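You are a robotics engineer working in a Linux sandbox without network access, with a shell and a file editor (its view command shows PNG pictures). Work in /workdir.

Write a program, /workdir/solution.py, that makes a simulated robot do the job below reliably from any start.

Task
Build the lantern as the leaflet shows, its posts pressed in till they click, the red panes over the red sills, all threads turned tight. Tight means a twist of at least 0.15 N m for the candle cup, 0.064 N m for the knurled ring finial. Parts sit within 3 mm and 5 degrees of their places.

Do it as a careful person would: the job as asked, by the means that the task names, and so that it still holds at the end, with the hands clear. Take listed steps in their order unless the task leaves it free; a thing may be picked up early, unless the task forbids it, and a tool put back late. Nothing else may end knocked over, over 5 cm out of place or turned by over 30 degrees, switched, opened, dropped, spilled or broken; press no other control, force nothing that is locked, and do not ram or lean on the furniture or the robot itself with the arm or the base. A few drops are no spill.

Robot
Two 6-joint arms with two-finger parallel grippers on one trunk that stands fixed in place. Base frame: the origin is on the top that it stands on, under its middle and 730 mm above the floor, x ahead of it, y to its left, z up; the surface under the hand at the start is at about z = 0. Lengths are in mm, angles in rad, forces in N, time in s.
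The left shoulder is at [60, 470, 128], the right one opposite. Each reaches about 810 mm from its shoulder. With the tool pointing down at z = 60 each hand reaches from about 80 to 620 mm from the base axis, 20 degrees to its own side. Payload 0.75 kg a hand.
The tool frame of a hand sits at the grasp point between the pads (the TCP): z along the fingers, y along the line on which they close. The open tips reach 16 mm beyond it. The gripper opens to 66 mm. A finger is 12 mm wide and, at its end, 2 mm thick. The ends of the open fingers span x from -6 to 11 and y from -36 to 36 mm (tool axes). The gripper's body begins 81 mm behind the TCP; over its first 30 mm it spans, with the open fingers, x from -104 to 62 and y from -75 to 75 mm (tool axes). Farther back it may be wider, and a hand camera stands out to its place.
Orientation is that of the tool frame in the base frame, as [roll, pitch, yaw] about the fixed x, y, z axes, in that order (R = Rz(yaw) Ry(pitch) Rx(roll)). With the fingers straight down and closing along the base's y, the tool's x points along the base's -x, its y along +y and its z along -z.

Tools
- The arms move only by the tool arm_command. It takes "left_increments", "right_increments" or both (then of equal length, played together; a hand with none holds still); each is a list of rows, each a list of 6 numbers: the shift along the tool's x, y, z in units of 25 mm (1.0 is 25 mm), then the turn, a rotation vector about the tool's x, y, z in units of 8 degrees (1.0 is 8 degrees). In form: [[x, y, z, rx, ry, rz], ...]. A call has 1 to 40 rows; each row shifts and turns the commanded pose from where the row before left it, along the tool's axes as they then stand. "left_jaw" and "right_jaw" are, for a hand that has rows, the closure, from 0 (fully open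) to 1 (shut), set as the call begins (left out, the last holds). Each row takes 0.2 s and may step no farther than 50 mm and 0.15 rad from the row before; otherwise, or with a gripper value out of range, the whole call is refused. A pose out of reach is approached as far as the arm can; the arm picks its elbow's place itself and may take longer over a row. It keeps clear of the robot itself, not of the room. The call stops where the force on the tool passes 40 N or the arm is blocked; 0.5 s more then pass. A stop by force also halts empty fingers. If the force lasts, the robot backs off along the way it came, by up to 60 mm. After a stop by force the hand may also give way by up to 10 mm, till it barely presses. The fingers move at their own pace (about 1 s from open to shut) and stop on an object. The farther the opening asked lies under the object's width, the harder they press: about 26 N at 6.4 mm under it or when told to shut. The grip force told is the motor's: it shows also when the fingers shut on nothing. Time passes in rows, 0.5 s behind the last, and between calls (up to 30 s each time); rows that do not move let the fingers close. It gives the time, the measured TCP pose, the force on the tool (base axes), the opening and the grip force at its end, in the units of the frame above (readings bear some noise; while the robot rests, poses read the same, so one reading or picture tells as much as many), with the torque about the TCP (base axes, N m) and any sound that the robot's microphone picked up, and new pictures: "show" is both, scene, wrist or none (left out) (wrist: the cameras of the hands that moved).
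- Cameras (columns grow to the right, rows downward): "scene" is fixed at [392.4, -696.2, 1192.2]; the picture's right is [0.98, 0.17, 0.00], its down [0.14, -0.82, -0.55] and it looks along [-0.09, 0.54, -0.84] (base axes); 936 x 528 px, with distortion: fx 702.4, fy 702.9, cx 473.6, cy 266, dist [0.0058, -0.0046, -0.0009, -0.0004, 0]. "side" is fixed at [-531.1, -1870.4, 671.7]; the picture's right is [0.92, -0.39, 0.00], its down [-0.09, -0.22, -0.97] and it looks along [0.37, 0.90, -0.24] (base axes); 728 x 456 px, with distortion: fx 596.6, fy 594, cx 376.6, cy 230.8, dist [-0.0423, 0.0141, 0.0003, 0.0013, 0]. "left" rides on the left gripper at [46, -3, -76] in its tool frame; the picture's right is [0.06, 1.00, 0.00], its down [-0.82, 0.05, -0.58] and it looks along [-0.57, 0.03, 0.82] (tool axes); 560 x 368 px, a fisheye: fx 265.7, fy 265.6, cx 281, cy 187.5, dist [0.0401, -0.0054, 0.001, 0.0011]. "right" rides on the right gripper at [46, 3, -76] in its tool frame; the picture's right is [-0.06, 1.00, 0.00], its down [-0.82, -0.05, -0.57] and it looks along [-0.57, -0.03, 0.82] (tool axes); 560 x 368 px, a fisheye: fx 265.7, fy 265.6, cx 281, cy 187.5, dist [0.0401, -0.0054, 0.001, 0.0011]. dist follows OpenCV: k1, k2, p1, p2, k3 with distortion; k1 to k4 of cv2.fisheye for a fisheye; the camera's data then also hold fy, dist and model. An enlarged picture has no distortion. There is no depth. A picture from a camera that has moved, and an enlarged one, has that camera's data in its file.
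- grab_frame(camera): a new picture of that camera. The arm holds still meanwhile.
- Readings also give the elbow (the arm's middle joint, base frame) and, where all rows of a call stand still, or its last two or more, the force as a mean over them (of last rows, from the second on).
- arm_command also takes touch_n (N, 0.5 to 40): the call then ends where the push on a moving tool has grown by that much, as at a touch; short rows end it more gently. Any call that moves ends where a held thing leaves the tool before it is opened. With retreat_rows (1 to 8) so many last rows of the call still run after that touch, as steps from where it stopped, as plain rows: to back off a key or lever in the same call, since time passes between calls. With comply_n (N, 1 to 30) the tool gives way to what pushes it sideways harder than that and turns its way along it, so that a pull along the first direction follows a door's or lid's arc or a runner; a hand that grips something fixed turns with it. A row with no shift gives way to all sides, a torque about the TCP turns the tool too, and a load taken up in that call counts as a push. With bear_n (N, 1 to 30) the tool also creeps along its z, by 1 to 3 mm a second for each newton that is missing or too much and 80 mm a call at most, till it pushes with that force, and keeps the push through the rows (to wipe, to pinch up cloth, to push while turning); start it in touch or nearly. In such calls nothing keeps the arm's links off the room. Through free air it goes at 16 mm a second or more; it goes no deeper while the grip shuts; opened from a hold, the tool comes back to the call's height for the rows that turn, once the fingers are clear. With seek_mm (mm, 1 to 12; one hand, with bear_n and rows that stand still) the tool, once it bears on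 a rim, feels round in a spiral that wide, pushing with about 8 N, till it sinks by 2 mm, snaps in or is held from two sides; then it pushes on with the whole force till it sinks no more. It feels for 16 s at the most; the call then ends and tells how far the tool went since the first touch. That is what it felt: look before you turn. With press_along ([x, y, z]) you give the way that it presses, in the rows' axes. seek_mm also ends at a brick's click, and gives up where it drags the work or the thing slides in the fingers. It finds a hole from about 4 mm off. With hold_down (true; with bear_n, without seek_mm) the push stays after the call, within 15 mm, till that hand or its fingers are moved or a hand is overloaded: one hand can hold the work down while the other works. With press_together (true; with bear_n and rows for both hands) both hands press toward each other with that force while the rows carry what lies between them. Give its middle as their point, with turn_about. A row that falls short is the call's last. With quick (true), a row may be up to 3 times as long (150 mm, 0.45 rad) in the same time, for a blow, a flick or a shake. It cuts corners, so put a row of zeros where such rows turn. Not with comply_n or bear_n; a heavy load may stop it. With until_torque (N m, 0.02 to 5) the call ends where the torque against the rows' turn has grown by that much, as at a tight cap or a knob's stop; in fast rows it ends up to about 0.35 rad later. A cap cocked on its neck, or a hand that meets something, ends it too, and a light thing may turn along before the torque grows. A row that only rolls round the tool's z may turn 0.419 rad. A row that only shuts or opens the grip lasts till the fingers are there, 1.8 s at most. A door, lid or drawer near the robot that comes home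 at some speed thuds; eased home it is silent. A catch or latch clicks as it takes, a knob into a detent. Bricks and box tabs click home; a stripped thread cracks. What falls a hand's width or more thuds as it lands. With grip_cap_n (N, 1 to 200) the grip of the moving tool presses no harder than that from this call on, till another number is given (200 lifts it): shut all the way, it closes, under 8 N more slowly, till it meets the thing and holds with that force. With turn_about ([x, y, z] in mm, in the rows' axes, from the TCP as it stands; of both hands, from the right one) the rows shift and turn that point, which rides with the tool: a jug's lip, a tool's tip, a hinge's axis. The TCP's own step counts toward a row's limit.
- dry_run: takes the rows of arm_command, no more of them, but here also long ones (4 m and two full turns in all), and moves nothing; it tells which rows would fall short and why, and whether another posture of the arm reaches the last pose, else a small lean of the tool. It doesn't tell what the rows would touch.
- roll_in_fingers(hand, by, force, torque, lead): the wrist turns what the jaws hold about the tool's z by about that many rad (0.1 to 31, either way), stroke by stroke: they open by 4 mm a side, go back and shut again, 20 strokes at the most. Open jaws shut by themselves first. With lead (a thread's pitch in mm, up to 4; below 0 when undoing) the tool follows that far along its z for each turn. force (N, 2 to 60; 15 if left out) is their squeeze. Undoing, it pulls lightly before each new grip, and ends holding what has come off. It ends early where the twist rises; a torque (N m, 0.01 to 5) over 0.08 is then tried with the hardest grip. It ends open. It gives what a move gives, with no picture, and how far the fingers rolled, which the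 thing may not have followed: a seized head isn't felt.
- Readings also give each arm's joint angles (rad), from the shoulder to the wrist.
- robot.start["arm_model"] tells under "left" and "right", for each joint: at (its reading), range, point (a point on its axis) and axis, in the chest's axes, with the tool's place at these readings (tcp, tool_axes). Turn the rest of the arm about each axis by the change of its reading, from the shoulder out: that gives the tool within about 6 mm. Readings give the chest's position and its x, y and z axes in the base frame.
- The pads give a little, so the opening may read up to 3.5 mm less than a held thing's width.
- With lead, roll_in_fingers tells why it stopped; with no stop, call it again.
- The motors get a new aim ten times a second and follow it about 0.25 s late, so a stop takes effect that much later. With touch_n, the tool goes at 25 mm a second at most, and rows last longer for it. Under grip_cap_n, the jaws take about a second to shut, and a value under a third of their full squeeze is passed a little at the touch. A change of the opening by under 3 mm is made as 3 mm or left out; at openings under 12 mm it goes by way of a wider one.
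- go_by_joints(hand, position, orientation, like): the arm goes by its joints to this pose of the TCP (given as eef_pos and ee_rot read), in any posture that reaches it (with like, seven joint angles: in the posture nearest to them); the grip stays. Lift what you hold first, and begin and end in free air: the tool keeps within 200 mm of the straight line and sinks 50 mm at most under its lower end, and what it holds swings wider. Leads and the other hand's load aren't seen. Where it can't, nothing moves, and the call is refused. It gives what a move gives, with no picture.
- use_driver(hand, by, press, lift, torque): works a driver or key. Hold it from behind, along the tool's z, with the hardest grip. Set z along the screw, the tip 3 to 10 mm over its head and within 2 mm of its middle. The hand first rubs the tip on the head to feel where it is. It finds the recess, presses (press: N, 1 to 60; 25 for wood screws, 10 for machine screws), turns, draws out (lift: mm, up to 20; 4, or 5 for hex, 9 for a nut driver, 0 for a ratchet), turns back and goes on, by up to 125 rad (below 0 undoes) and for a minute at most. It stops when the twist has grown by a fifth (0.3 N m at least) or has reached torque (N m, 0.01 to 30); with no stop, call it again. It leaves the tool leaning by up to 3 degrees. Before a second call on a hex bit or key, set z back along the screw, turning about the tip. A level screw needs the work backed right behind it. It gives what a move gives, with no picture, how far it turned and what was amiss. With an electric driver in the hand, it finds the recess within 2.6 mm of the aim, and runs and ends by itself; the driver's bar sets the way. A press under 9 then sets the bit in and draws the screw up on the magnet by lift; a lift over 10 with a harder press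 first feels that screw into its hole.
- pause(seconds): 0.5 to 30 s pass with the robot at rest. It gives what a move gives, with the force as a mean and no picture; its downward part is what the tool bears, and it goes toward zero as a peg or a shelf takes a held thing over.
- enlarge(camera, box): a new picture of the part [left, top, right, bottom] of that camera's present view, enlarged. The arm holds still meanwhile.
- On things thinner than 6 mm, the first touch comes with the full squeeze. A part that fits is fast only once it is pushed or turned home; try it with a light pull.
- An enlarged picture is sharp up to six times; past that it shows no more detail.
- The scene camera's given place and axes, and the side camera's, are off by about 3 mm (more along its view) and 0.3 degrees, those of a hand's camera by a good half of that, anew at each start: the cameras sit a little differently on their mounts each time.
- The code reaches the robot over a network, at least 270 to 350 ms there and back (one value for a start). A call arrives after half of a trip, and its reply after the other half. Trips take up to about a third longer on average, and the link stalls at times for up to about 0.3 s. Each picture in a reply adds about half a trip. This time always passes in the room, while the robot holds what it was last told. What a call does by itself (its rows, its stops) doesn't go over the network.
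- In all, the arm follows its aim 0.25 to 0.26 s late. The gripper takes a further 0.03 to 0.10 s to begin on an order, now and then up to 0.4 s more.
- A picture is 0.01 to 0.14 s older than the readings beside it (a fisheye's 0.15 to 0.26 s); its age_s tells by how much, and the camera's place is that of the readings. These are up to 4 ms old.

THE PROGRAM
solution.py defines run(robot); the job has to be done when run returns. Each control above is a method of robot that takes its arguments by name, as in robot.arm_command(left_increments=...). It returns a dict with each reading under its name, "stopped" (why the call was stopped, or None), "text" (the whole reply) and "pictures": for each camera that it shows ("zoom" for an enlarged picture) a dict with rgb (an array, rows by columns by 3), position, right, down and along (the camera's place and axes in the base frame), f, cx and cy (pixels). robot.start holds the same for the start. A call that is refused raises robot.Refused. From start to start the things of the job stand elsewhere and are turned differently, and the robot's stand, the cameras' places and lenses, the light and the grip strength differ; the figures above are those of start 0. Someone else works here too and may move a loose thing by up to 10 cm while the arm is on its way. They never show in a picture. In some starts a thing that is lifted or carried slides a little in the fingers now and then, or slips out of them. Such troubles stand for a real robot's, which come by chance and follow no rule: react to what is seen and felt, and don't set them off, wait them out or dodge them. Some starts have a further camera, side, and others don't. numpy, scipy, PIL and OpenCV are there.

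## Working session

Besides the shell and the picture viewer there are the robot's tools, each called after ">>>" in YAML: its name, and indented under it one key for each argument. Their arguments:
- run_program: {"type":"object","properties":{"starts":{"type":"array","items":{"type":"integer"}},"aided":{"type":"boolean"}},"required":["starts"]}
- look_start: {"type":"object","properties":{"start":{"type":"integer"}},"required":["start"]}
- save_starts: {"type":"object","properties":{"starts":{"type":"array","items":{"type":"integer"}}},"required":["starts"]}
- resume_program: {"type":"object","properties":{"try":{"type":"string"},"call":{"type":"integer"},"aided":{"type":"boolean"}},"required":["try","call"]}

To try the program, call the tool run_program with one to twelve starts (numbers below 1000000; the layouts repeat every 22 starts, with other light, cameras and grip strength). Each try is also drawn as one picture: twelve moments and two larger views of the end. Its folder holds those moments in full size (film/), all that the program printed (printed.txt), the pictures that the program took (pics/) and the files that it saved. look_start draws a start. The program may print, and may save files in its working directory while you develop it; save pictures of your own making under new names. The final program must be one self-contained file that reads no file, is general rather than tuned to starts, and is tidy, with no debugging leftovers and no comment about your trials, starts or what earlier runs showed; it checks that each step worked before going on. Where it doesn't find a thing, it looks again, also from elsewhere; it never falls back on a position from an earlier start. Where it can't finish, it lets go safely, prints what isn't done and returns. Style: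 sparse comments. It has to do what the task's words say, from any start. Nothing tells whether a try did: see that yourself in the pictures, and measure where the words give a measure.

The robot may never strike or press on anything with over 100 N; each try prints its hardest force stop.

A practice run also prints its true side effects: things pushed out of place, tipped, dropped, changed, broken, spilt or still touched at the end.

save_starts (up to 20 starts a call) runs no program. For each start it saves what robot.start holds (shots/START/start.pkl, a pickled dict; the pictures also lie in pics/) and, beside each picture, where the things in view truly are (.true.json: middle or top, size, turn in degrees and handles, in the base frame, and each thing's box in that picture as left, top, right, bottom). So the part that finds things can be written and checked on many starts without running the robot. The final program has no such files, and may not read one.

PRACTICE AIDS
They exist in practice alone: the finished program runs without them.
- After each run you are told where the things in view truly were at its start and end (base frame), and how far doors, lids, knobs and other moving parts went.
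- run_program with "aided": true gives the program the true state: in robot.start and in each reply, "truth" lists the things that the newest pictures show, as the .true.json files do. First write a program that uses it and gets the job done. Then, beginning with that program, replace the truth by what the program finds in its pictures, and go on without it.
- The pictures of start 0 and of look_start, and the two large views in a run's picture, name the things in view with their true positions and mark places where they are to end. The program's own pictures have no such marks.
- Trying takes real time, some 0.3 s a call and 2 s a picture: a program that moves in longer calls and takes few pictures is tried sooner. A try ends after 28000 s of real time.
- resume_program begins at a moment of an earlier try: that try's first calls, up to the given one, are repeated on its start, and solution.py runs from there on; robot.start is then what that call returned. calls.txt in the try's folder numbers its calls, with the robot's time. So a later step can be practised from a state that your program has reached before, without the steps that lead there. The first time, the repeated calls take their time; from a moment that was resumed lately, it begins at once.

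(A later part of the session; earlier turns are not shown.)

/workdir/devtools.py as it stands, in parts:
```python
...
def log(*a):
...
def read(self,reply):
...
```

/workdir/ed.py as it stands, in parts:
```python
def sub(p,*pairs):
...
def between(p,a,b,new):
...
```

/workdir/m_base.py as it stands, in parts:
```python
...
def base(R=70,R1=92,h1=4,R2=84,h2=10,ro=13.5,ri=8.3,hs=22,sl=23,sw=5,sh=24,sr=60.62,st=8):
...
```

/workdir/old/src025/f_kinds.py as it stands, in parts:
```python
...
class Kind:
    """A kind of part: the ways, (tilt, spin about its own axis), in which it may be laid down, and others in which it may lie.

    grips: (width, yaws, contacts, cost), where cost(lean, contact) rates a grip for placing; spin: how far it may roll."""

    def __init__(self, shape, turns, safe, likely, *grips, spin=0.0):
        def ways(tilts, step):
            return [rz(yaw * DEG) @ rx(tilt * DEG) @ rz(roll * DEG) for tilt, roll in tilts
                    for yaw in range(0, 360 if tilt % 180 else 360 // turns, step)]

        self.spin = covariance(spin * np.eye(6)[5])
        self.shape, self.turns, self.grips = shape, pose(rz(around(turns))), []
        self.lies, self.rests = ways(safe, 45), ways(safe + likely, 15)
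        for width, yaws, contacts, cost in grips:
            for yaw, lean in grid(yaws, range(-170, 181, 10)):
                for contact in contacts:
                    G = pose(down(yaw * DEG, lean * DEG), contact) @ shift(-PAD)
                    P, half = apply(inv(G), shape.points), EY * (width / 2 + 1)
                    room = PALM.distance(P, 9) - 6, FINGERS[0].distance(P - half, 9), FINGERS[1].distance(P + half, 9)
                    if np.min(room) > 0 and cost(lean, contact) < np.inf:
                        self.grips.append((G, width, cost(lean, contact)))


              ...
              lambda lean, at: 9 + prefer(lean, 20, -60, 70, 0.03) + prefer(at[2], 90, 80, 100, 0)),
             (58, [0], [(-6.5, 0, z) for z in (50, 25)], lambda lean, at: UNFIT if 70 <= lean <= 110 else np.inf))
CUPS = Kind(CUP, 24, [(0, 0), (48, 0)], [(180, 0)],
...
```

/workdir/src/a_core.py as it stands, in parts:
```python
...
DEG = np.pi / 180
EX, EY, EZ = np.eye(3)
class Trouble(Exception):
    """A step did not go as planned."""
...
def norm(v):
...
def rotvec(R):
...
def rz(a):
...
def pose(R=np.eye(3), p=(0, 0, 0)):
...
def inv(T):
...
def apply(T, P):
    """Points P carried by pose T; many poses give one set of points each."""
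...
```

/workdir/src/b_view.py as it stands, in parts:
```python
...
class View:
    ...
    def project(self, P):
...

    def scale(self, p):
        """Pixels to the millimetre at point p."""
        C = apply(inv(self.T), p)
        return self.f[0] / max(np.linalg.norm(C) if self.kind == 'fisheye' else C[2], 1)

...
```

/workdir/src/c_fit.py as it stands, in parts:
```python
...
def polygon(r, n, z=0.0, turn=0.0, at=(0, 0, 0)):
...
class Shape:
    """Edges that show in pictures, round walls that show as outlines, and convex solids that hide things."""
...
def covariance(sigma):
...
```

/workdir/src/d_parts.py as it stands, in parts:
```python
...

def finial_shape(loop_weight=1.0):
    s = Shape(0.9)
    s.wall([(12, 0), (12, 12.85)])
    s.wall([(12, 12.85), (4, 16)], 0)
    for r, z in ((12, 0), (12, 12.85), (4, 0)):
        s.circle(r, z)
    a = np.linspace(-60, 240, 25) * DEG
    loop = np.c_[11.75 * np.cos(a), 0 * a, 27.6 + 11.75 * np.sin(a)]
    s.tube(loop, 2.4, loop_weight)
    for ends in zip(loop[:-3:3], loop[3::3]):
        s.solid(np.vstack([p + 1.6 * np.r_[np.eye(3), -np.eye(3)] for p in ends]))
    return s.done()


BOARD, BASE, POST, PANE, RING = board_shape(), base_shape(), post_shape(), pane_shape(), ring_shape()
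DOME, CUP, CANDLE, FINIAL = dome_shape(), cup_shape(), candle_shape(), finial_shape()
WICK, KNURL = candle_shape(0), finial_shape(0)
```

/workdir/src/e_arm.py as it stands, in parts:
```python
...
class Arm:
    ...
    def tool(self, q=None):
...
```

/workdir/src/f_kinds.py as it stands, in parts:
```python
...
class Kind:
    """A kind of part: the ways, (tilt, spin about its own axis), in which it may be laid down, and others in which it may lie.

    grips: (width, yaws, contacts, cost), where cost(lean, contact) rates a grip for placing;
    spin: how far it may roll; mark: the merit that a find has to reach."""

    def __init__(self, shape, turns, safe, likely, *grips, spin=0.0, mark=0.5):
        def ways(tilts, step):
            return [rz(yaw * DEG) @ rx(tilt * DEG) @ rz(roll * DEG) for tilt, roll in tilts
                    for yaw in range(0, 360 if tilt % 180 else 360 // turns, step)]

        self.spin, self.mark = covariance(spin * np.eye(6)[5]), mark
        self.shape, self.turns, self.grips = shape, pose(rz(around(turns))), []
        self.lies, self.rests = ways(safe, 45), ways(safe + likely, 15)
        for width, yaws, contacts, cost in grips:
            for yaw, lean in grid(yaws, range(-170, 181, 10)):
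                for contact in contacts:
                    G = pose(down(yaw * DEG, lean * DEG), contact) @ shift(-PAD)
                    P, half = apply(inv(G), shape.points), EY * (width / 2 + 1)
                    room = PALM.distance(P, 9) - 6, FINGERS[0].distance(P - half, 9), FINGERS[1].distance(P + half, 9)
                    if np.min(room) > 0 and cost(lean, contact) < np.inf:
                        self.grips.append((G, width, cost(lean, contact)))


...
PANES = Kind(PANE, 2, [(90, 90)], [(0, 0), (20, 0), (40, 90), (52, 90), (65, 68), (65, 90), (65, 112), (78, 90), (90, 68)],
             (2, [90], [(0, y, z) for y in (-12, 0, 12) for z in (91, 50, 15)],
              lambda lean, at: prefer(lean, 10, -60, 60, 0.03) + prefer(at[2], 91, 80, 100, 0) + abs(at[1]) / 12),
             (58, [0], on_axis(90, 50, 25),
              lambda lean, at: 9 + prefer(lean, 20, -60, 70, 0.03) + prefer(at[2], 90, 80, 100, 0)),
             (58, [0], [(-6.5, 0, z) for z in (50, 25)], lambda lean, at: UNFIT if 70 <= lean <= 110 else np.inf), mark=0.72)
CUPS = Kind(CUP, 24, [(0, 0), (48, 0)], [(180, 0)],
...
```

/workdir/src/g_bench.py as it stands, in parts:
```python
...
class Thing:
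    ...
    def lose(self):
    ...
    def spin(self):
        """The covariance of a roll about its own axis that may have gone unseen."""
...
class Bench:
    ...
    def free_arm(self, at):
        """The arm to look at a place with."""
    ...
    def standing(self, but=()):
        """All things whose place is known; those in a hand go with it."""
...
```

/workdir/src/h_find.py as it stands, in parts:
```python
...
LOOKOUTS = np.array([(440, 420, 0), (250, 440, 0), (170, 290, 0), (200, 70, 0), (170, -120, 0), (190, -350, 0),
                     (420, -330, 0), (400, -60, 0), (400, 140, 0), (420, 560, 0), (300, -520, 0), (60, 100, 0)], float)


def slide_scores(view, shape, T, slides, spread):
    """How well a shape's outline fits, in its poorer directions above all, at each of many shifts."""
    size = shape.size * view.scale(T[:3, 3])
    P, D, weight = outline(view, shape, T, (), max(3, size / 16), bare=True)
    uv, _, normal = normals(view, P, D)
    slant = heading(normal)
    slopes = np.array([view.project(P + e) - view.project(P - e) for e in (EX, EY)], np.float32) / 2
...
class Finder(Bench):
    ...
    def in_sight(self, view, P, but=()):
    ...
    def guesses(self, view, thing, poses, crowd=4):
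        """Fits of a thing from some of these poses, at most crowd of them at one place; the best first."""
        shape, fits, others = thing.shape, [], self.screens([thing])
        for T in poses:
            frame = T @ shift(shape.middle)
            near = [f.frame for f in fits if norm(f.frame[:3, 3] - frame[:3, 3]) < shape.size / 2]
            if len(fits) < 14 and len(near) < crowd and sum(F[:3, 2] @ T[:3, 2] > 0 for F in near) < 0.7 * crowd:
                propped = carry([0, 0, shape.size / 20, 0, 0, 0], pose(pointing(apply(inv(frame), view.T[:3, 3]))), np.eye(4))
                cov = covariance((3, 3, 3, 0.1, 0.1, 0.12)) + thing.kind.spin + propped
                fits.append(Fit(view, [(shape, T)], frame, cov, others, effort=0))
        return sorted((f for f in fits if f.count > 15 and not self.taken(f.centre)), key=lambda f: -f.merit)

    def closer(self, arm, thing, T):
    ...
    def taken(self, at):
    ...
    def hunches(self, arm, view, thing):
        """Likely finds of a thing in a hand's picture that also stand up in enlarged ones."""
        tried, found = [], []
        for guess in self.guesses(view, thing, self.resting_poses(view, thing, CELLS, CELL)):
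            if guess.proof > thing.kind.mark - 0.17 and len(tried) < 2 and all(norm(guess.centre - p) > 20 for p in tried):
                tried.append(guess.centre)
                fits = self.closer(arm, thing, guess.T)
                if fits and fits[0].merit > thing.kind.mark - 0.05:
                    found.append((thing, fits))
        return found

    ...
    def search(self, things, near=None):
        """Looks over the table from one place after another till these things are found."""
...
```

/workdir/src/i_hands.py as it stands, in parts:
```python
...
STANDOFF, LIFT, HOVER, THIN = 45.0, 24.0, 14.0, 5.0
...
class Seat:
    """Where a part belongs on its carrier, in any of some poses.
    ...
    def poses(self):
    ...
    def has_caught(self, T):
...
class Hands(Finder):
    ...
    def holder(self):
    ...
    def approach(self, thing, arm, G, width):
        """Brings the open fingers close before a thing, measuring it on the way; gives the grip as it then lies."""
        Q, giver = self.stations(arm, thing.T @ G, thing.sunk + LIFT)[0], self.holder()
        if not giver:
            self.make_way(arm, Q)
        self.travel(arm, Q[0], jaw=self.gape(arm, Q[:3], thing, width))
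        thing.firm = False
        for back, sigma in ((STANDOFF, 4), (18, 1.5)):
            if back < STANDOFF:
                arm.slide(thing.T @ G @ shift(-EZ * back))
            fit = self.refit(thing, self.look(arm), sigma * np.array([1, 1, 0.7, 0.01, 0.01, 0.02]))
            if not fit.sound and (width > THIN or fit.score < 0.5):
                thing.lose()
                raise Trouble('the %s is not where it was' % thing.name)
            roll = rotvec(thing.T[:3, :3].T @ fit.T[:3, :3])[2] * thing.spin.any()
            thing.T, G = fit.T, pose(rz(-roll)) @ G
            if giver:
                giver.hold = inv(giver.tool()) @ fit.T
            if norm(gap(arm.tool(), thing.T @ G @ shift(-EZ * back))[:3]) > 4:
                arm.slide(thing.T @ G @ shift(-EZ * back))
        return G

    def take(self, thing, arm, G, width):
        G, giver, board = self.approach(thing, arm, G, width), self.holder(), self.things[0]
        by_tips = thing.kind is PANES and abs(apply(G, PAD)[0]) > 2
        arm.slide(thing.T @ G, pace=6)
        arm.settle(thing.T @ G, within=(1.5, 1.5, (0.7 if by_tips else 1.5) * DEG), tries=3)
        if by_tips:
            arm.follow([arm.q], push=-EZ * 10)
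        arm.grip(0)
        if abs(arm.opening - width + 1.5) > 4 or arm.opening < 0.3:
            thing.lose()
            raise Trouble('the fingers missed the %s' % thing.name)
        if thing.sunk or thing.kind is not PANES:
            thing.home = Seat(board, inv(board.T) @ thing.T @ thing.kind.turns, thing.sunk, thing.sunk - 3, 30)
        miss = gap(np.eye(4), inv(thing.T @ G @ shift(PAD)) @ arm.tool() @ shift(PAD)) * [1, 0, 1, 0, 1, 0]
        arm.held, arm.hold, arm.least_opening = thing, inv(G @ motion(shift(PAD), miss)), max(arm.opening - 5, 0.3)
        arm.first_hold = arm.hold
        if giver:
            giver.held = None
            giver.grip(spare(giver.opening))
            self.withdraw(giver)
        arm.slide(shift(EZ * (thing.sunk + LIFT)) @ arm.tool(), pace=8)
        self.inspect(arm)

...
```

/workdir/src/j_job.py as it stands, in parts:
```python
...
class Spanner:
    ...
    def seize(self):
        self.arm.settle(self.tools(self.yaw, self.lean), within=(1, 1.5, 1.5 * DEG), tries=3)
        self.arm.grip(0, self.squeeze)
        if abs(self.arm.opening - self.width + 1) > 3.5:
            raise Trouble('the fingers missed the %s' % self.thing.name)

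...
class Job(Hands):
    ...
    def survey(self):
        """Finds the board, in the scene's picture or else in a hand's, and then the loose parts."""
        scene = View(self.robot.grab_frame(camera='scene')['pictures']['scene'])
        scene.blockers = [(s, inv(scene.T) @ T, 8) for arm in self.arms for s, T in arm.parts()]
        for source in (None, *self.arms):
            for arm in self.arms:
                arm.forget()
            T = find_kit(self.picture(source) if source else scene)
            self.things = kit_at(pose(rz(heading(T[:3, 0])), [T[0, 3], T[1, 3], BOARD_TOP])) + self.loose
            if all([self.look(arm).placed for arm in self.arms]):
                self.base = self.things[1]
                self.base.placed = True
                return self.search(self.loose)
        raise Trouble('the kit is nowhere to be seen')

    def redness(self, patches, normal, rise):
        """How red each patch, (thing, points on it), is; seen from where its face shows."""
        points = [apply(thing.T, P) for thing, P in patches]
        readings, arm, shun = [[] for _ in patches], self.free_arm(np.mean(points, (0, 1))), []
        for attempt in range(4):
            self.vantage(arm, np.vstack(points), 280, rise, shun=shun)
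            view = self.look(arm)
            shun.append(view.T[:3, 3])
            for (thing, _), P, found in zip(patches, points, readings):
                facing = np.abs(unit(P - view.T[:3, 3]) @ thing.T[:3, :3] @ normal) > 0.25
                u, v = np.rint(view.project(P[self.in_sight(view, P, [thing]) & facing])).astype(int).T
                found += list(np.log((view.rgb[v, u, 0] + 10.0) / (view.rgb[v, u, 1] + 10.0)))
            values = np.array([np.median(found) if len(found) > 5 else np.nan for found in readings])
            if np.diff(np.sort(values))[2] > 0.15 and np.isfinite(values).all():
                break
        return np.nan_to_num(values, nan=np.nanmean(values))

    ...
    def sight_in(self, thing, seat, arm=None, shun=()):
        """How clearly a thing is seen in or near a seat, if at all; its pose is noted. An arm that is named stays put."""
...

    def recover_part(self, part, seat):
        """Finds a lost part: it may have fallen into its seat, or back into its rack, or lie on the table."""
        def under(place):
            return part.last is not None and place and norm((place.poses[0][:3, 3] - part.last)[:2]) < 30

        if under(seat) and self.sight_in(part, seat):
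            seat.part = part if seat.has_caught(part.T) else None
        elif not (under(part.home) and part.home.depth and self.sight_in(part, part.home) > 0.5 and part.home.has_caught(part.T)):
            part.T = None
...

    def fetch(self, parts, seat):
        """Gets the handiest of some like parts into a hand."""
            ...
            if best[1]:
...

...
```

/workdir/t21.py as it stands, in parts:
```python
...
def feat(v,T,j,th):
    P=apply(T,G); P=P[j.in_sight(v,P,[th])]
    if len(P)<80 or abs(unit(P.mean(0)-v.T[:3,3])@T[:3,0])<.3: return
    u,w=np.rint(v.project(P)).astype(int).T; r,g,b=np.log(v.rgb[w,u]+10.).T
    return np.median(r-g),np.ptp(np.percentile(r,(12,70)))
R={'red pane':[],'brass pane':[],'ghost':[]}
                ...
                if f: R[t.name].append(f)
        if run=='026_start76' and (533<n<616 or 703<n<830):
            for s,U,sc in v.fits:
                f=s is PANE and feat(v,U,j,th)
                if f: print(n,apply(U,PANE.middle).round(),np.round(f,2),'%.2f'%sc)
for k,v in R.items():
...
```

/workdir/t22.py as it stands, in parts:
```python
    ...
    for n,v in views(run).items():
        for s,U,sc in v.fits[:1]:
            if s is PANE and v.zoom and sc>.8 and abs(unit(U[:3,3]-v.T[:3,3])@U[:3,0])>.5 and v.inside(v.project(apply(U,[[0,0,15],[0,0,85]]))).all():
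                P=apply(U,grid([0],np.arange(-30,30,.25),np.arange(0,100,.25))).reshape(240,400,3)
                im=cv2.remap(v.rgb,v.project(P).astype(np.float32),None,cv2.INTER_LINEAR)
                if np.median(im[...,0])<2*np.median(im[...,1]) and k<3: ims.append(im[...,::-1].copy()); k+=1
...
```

View /workdir/v/a.png

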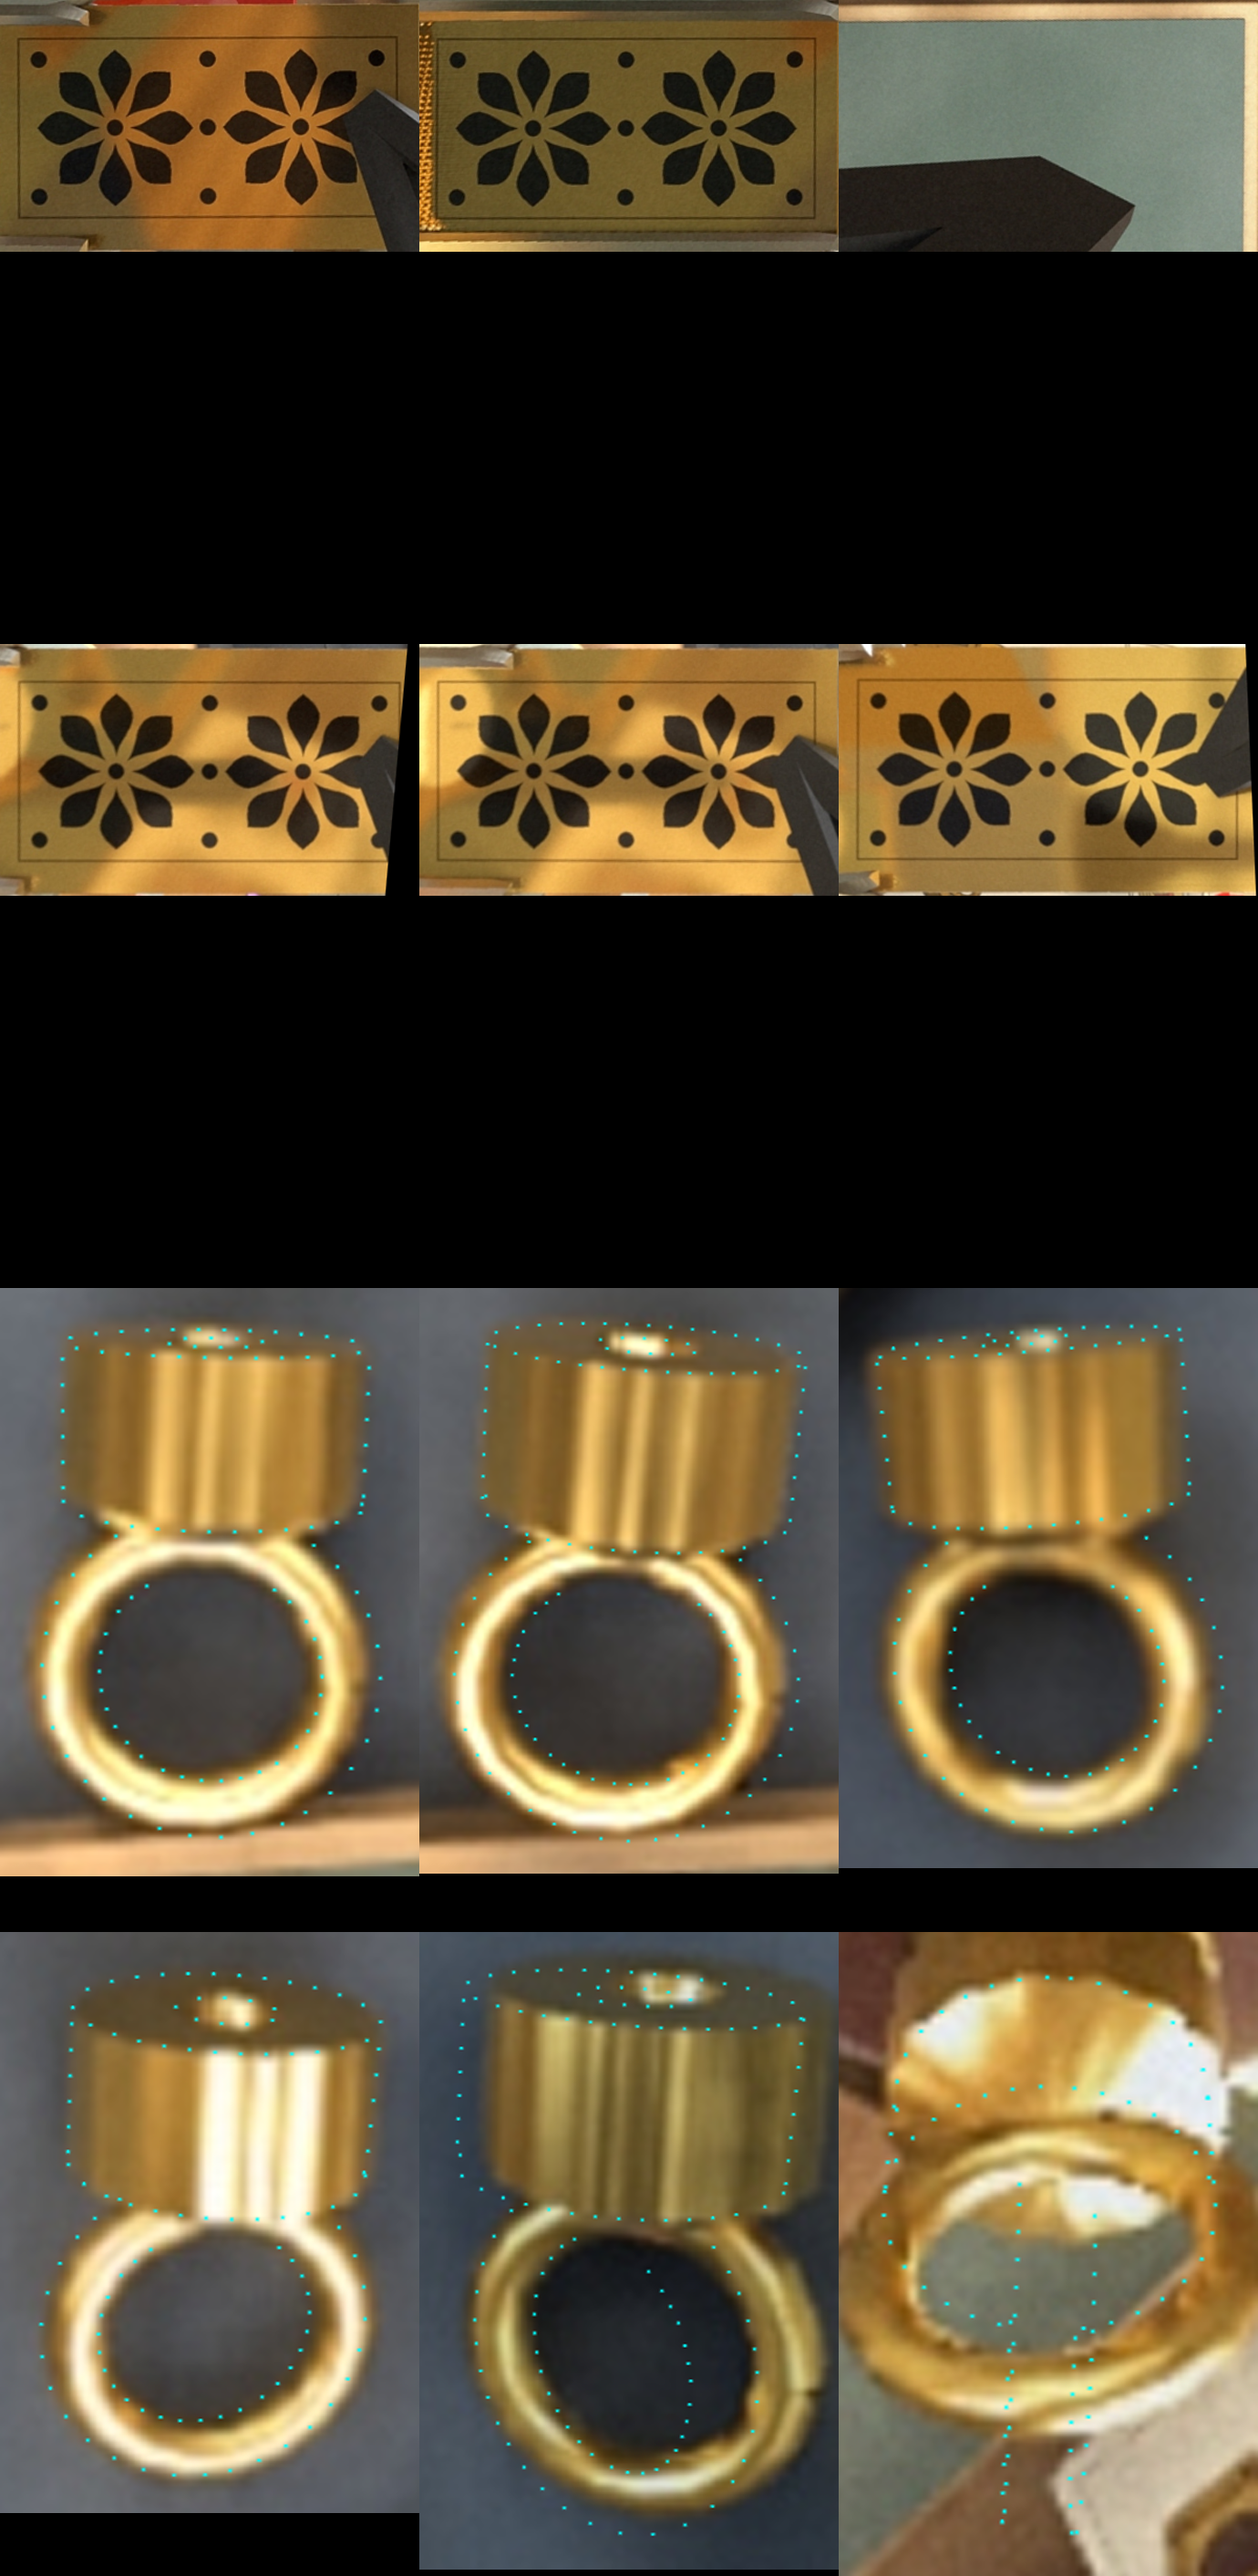

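```bash
cd /workdir && export OMP_NUM_THREADS=1 OPENBLAS_NUM_THREADS=1; python - <<'E'
from ed import *
sub('src/b_view.py',('''    def scale(self, p):''','''    def tones(self, P):
        """The logarithms of red, green and blue at points P."""
        u, v = np.clip(np.rint(self.project(P)), 0, self.size - 1).astype(int).T
        return np.log(self.rgb[v, u].T + 10.0)

    def scale(self, p):'''))
sub('src/f_kinds.py',
('''rates a grip for placing;
    spin: how far it may roll; mark: the merit that a find has to reach."""''','''rates a grip for placing; spin: how far it may roll."""'''),
(', spin=0.0, mark=0.5):',', spin=0.0):'),
('self.spin, self.mark = covariance(spin * np.eye(6)[5]), mark','self.spin = covariance(spin * np.eye(6)[5])'),
('else np.inf), mark=0.72)','else np.inf))'))
sub('src/h_find.py',
('thing.kind.mark - 0.17','0.33'),('thing.kind.mark - 0.05','0.45'),('merit > thing.kind.mark','merit > 0.5'),
('''(60, 100, 0)], float)
''','''(60, 100, 0)], float)
FLOWERS = np.vstack([polygon(14.5, 16)[:, ::-1] + EZ * z for z in (27.8, 72.2)])  # by turns on and between the petals


def shows_pane(view, T):
    """Any bare corner fits a pane's outline, so its face has to be red or else to bear the dark flowers."""
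    red, green, _ = view.tones(apply(T, FLOWERS))
    return np.median(red - green) > 0.65 or np.median(red[1::2] - red[::2]) > 0.15
'''),
('''        return sorted((f for f in fits if f.count > 15 and not self.taken(f.centre)), key=lambda f: -f.merit)
''','''        fits = [f for f in fits if f.count > 15 and not self.taken(f.centre) and (shape is not PANE or shows_pane(view, f.T))]
        return sorted(fits, key=lambda f: -f.merit)
'''))
sub('src/d_parts.py',('''def finial_shape(loop_weight=1.0):
    s = Shape(0.9)''','''def finial_shape(loop_weight=1.0, pass_mark=0.83):
    s = Shape(pass_mark)'''),('finial_shape(0)','finial_shape(0, 0.9)'))
sub('src/i_hands.py',
('''            if not fit.sound and (width > THIN or fit.score < 0.5):
                thing.lose()
                raise Trouble('the %s is not where it was' % thing.name)
            roll = rotvec(thing.T[:3, :3].T @ fit.T[:3, :3])[2] * thing.spin.any()
            thing.T, G = fit.T, pose(rz(-roll)) @ G
            if giver:
                giver.hold = inv(giver.tool()) @ fit.T
''','''            if fit.sound or (width < THIN and fit.score > 0.5):
                roll = rotvec(thing.T[:3, :3].T @ fit.T[:3, :3])[2] * thing.spin.any()
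                thing.T, G = fit.T, pose(rz(-roll)) @ G
            elif width > THIN:  # a thin thing, seen on edge, may not show at all
                thing.lose()
                raise Trouble('the %s is not where it was' % thing.name)
            if giver:
                giver.hold = inv(giver.tool()) @ thing.T
'''),
('''        G, giver, board = self.approach(thing, arm, G, width), self.holder(), self.things[0]
''','''        G, giver = self.approach(thing, arm, G, width), self.holder()
'''),
('''        if thing.sunk or thing.kind is not PANES:
            thing.home = Seat(board, inv(board.T) @ thing.T @ thing.kind.turns, thing.sunk, thing.sunk - 3, 30)
''','''        if thing.kind is not PANES:
            self.note_home(thing)
'''),
('''    def take(self, thing, arm, G, width):
''','''    def note_home(self, thing):
        board = self.things[0]
        thing.home = Seat(board, inv(board.T) @ thing.T @ thing.kind.turns, thing.sunk, thing.sunk - 3, 30)

    def take(self, thing, arm, G, width):
'''))
sub('src/j_job.py',
('''                self.base.placed = True
''','''                self.base.placed = True
                for thing in self.standing()[2:]:
                    self.note_home(thing)
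'''),
('''                u, v = np.rint(view.project(P[self.in_sight(view, P, [thing]) & facing])).astype(int).T
                found += list(np.log((view.rgb[v, u, 0] + 10.0) / (view.rgb[v, u, 1] + 10.0)))
''','''                red, green, _ = view.tones(P[self.in_sight(view, P, [thing]) & facing])
                found += list(red - green)
'''),
(', within=(1, 1.5, 1.5 * DEG), tries=3)\n        self.arm.grip',', within=(1, 1.5, 1.5 * DEG))\n        self.arm.grip'))
between('src/j_job.py','    def recover_part','    def fetch','''    def in_rack(self, part):
        shun = []
        for attempt in range(2 if part.home and part.home.depth else 0):
            if self.sight_in(part, part.home, shun=shun) > 0.45 and part.home.has_caught(part.T):
                return True
            part.T = None
            shun.append(self.free_arm(part.home.poses[0][:3, 3]).lens.T[:3, 3])
        return False

    def recover_part(self, part, seat):
        """Finds a lost part: it may have fallen into its seat, or back into its rack, or lie on the table."""
        if part.last is not None and norm((seat.poses[0][:3, 3] - part.last)[:2]) < 30 and self.sight_in(part, seat):
            seat.part = part if seat.has_caught(part.T) else None
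        elif not self.in_rack(part):
            self.search([part], part.last)

''')
s=open('t21.py').read()
s=s.replace("    u,w=np.rint","    r,g,b=v.tones(apply(T,FLOWERS)); return np.median(r-g),np.median(r[1::2]-r[::2])\n    u,w=np.rint").replace("len(P)<80","len(P)<200").replace("if f: print(n,apply(U,PANE.middle).round(),np.round(f,2),'%.2f'%sc)","if f: R['ghost'].append(f)").replace("        if run==","""        for s,U,sc in v.fits[:1]:
            f=s is PANE and v.zoom and run!='026_start76' and feat(v,U,j,next((t for t in v.things if t.shape is PANE and norm(t.T[:3,3]-U[:3,3])<20),th))
            if f and f[0]<.7: R.setdefault('zoom brass',[]).append(f)
        if run==""")
open('t21.py','w').write(s)
E
python t21.py 026_start76 026_start75 026_start78 026_start79 026_start80 026_start82 026_start84 026_start87 026_start88 026_start90 & python t16.py 4 5 > o1.txt; wait; cat o1.txt
```

```text
red pane 86 [[ 0.79  0.89  1.02  1.27  1.47  1.53]
 [-0.03 -0.02 -0.01 -0.    0.01  0.02]]
brass pane 50 [[ 0.24  0.3   0.33  0.4   0.47  0.52]
 [-0.09 -0.03 -0.01  0.21  1.05  1.37]]
ghost 88 [[-0.11 -0.11 -0.09  0.25  0.34  0.4 ]
 [-0.05 -0.02 -0.01  0.    0.02  0.03]]
zoom brass 124 [[ 0.07  0.09  0.12  0.26  0.39  0.45]
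 [-0.08  0.3   0.55  1.3   1.39  1.51]]
4 388 [([247.0, -160.0, 67.0], 22)]
     392  13s
     394  17s
     398  13s
4 623 [([383.0, -7.0, 85.0], 0), ([279.0, -236.0, 60.0], 53), ([324.0, 1.0, 85.0], 0)]
     627  10s
     631  16s
     635  11s
4 693 [([383.0, -7.0, 85.0], 0), ([337.0, 102.0, 85.0], 0), ([266.0, -124.0, 31.0], 90), ([267.0, -235.0, 31.0], 90), ([324.0, 1.0, 85.0], 0)]
     697 0.01/0.86 8s
     701 0.45/0.65 0.42/0.69 0.35/0.56 14s
     705  9s
5 380 [([249.0, -178.0, 25.0], 110)]
     384  7s
     386  12s
     388 *0.71/1.00 *0.71/1.00 15s
5 469 [([293.0, -170.0, 40.0], 80)]
     473 *0.46/0.78 9s
     475 *0.57/0.79 15s
     478  12s
5 581 [([335.0, -59.0, 11.0], 90), ([293.0, -170.0, 40.0], 80)]
     585  11s
     587  13s
     589 *0.66/0.99 *0.67/0.97 *0.64/1.00 *0.57/0.90 0.30/0.67 16s
```

```bash
cd /workdir && ls && wc -l src/*.py && cat mk.sh && cat src/a_core.py src/b_view.py
```

```text
aims.py
b1.py
b2.py
b3.py
b4.py
b5.py
b6.py
b7.py
b8.py
cal1.py
cal2.py
cal3.py
cal4.py
cal5.py
cal6.py
cal7.py
calls.py
chk.py
cl.py
crop.py
dev.py
devtools.py
dist.py
ed.py
exp1.py
exp10.py
exp11.py
exp12.py
exp13.py
exp14.py
exp15.py
exp16.py
exp2.py
exp3.py
exp4.py
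exp5.py
exp6.py
exp7.py
exp8.py
exp9.py
lg.py
log.txt
lv.sh
m_base.py
m_fin.py
m_fin2.py
m_fin3.py
m_parts.py
m_parts2.py
mem.py
mk.sh
mont.py
o1.txt
o2.txt
old
pics
rec.py
rp.py
runs
runv.py
shots
sim.py
solution.py
src
st.py
start0
sw.py
t1.py
t10.py
t11.py
t12.py
t13.py
t14.py
t15.py
t16.py
t17.py
t18.py
t19.py
t2.py
t20.py
t21.py
t22.py
t3.py
t4.py
t5.py
t6.py
t7.py
t8.py
t9.py
tab.py
tm.py
v
   111 src/a_core.py
    54 src/b_view.py
   277 src/c_fit.py
   144 src/d_parts.py
   266 src/e_arm.py
    58 src/f_kinds.py
   261 src/g_bench.py
   143 src/h_find.py
   383 src/i_hands.py
   500 src/j_job.py
  2197 total
#!/bin/bash
# mk.sh EXP [RUN CALL]
cat src/*.py rec.py devtools.py $1 > solution.py
if [ -n "$2" ]; then echo "STATE=($3,'$(cat runs/$2/cp_$3.txt)')" >> solution.py; fi
python -c "import ast;ast.parse(open('solution.py').read())"
from contextlib import suppress
from functools import lru_cache, partial

import cv2
import numpy as np
from scipy.ndimage import gaussian_filter1d
from scipy.spatial import ConvexHull
from scipy.spatial.transform import Rotation

DEG = np.pi / 180
EX, EY, EZ = np.eye(3)


class Trouble(Exception):
    """A step did not go as planned."""


class Missing(Trouble):
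    """A search all over the table has not turned a part up."""


# ---------------------------------------------------------------- geometry

def norm(v):
    return np.linalg.norm(v, axis=-1)


def unit(v):
    return np.asarray(v, float) / np.maximum(norm(v), 1e-12)[..., None]


def rot(v):
    v = np.array(v, float)
    return Rotation.from_rotvec(v.reshape(-1, 3)).as_matrix().reshape(v.shape + (3,))


def rotvec(R):
    return Rotation.from_matrix(np.array(R).reshape(-1, 3, 3)).as_rotvec().reshape(R.shape[:-1])


def rx(a):
    return rot(np.multiply.outer(a, EX))


def ry(a):
    return rot(np.multiply.outer(a, EY))


def rz(a):
    return rot(np.multiply.outer(a, EZ))


def pose(R=np.eye(3), p=(0, 0, 0)):
    T = np.zeros(np.broadcast_shapes(np.shape(R)[:-2], np.shape(p)[:-1]) + (4, 4))
    T[..., :3, :3], T[..., :3, 3], T[..., 3, 3] = R, p, 1
    return T


def shift(p):
    return pose(p=p)


def inv(T):
    R = T[..., :3, :3].swapaxes(-1, -2)
    return pose(R, -(R @ T[..., :3, 3:])[..., 0])


def apply(T, P):
    """Points P carried by pose T; many poses give one set of points each."""
    P = np.asarray(P, float)
    return P @ T[..., :3, :3].swapaxes(-1, -2) + (T[..., None, :3, 3] if P.ndim > 1 else T[..., :3, 3])


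def gap(A, B):
    """Shift and turn, in base axes, that take pose A to pose B."""
    turn = rotvec(B[..., :3, :3] @ A[..., :3, :3].swapaxes(-1, -2))
    return np.concatenate([B[..., :3, 3] - A[..., :3, 3], turn], -1)


def moved(T, d):
    return pose(rot(d[..., 3:]) @ T[..., :3, :3], T[..., :3, 3] + d[..., :3])


def wrap(a, period=2 * np.pi):
    return (a + period / 2) % period - period / 2


def heading(v):
    return np.arctan2(v[..., 1], v[..., 0])


def polar(r, a, z=0.0):
    return np.stack(np.broadcast_arrays(r * np.cos(a), r * np.sin(a), z), -1).astype(float)


def around(n):
    return np.arange(n) * 2 * np.pi / n


def grid(*axes):
    return np.stack(np.meshgrid(*axes, indexing='ij'), -1).reshape(-1, len(axes)).astype(float)


def pointing(v):
    """Axes whose z lies along v."""
    return rz(heading(v)) @ ry(np.arccos(unit(v)[2]))


def down(yaw=0.0, lean=0.0):
    """Tool axes with the fingers down; the camera looks toward yaw, and lean tips the fingers that way."""
    return rz(yaw) @ ry(np.pi - lean)


# ---------------------------------------------------------------- pictures

class View:
    """One picture and its camera; T is the camera's pose in the base frame."""

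    def __init__(self, data):
        self.rgb = data['rgb']
        self.size = np.array(self.rgb.shape[1::-1])
        self.f = np.array([data['f'], data.get('fy', data['f'])])
        self.c = np.array([data['cx'], data['cy']])
        self.kind, self.dist = data.get('model'), np.array(data.get('dist', ()), float)
        axes = np.array([data['right'], data['down'], data['along']], float).T
        self.T = pose(rot(rotvec(axes)), data['position'])
        self.blockers = []

    def pixels(self, C):
        z = np.maximum(C[..., 2:], 1e-3)
        xy = C[..., :2] / z
        if self.kind == 'fisheye':
            r = np.maximum(np.linalg.norm(C[..., :2], axis=-1, keepdims=True), 1e-9)
            t = np.minimum(np.arctan2(r, C[..., 2:]), 1.7)
            xy = C[..., :2] / r * t * np.polyval(np.r_[self.dist[::-1], 1], t * t)
        elif self.kind:
            k1, k2, p1, p2, k3 = self.dist
            x, y = np.moveaxis(np.clip(xy, -1.3, 1.3), -1, 0)
            r2 = x * x + y * y
            g = r2 * (k1 + r2 * (k2 + r2 * k3))
            xy = xy + np.stack([x * g + 2 * p1 * x * y + p2 * (r2 + 2 * x * x),
                                y * g + 2 * p2 * x * y + p1 * (r2 + 2 * y * y)], -1)
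        return xy * self.f + self.c

    def project(self, P):
        return self.pixels(apply(inv(self.T), P))

    def inside(self, uv, margin=0):
        return ((uv >= margin) & (uv <= self.size - 1 - margin)).all(-1)

    def tones(self, P):
        """The logarithms of red, green and blue at points P."""
        u, v = np.clip(np.rint(self.project(P)), 0, self.size - 1).astype(int).T
        return np.log(self.rgb[v, u].T + 10.0)

    def scale(self, p):
        """Pixels to the millimetre at point p."""
        C = apply(inv(self.T), p)
        return self.f[0] / max(np.linalg.norm(C) if self.kind == 'fisheye' else C[2], 1)

    def box(self, points, margin=4):
        uv = self.project(points)
        lo = np.clip(uv.min(0) - margin, 0, self.size - 24)
        hi = np.clip(uv.max(0) + margin, lo + 24, self.size)
        return [int(v) for v in np.r_[lo, hi]]
```

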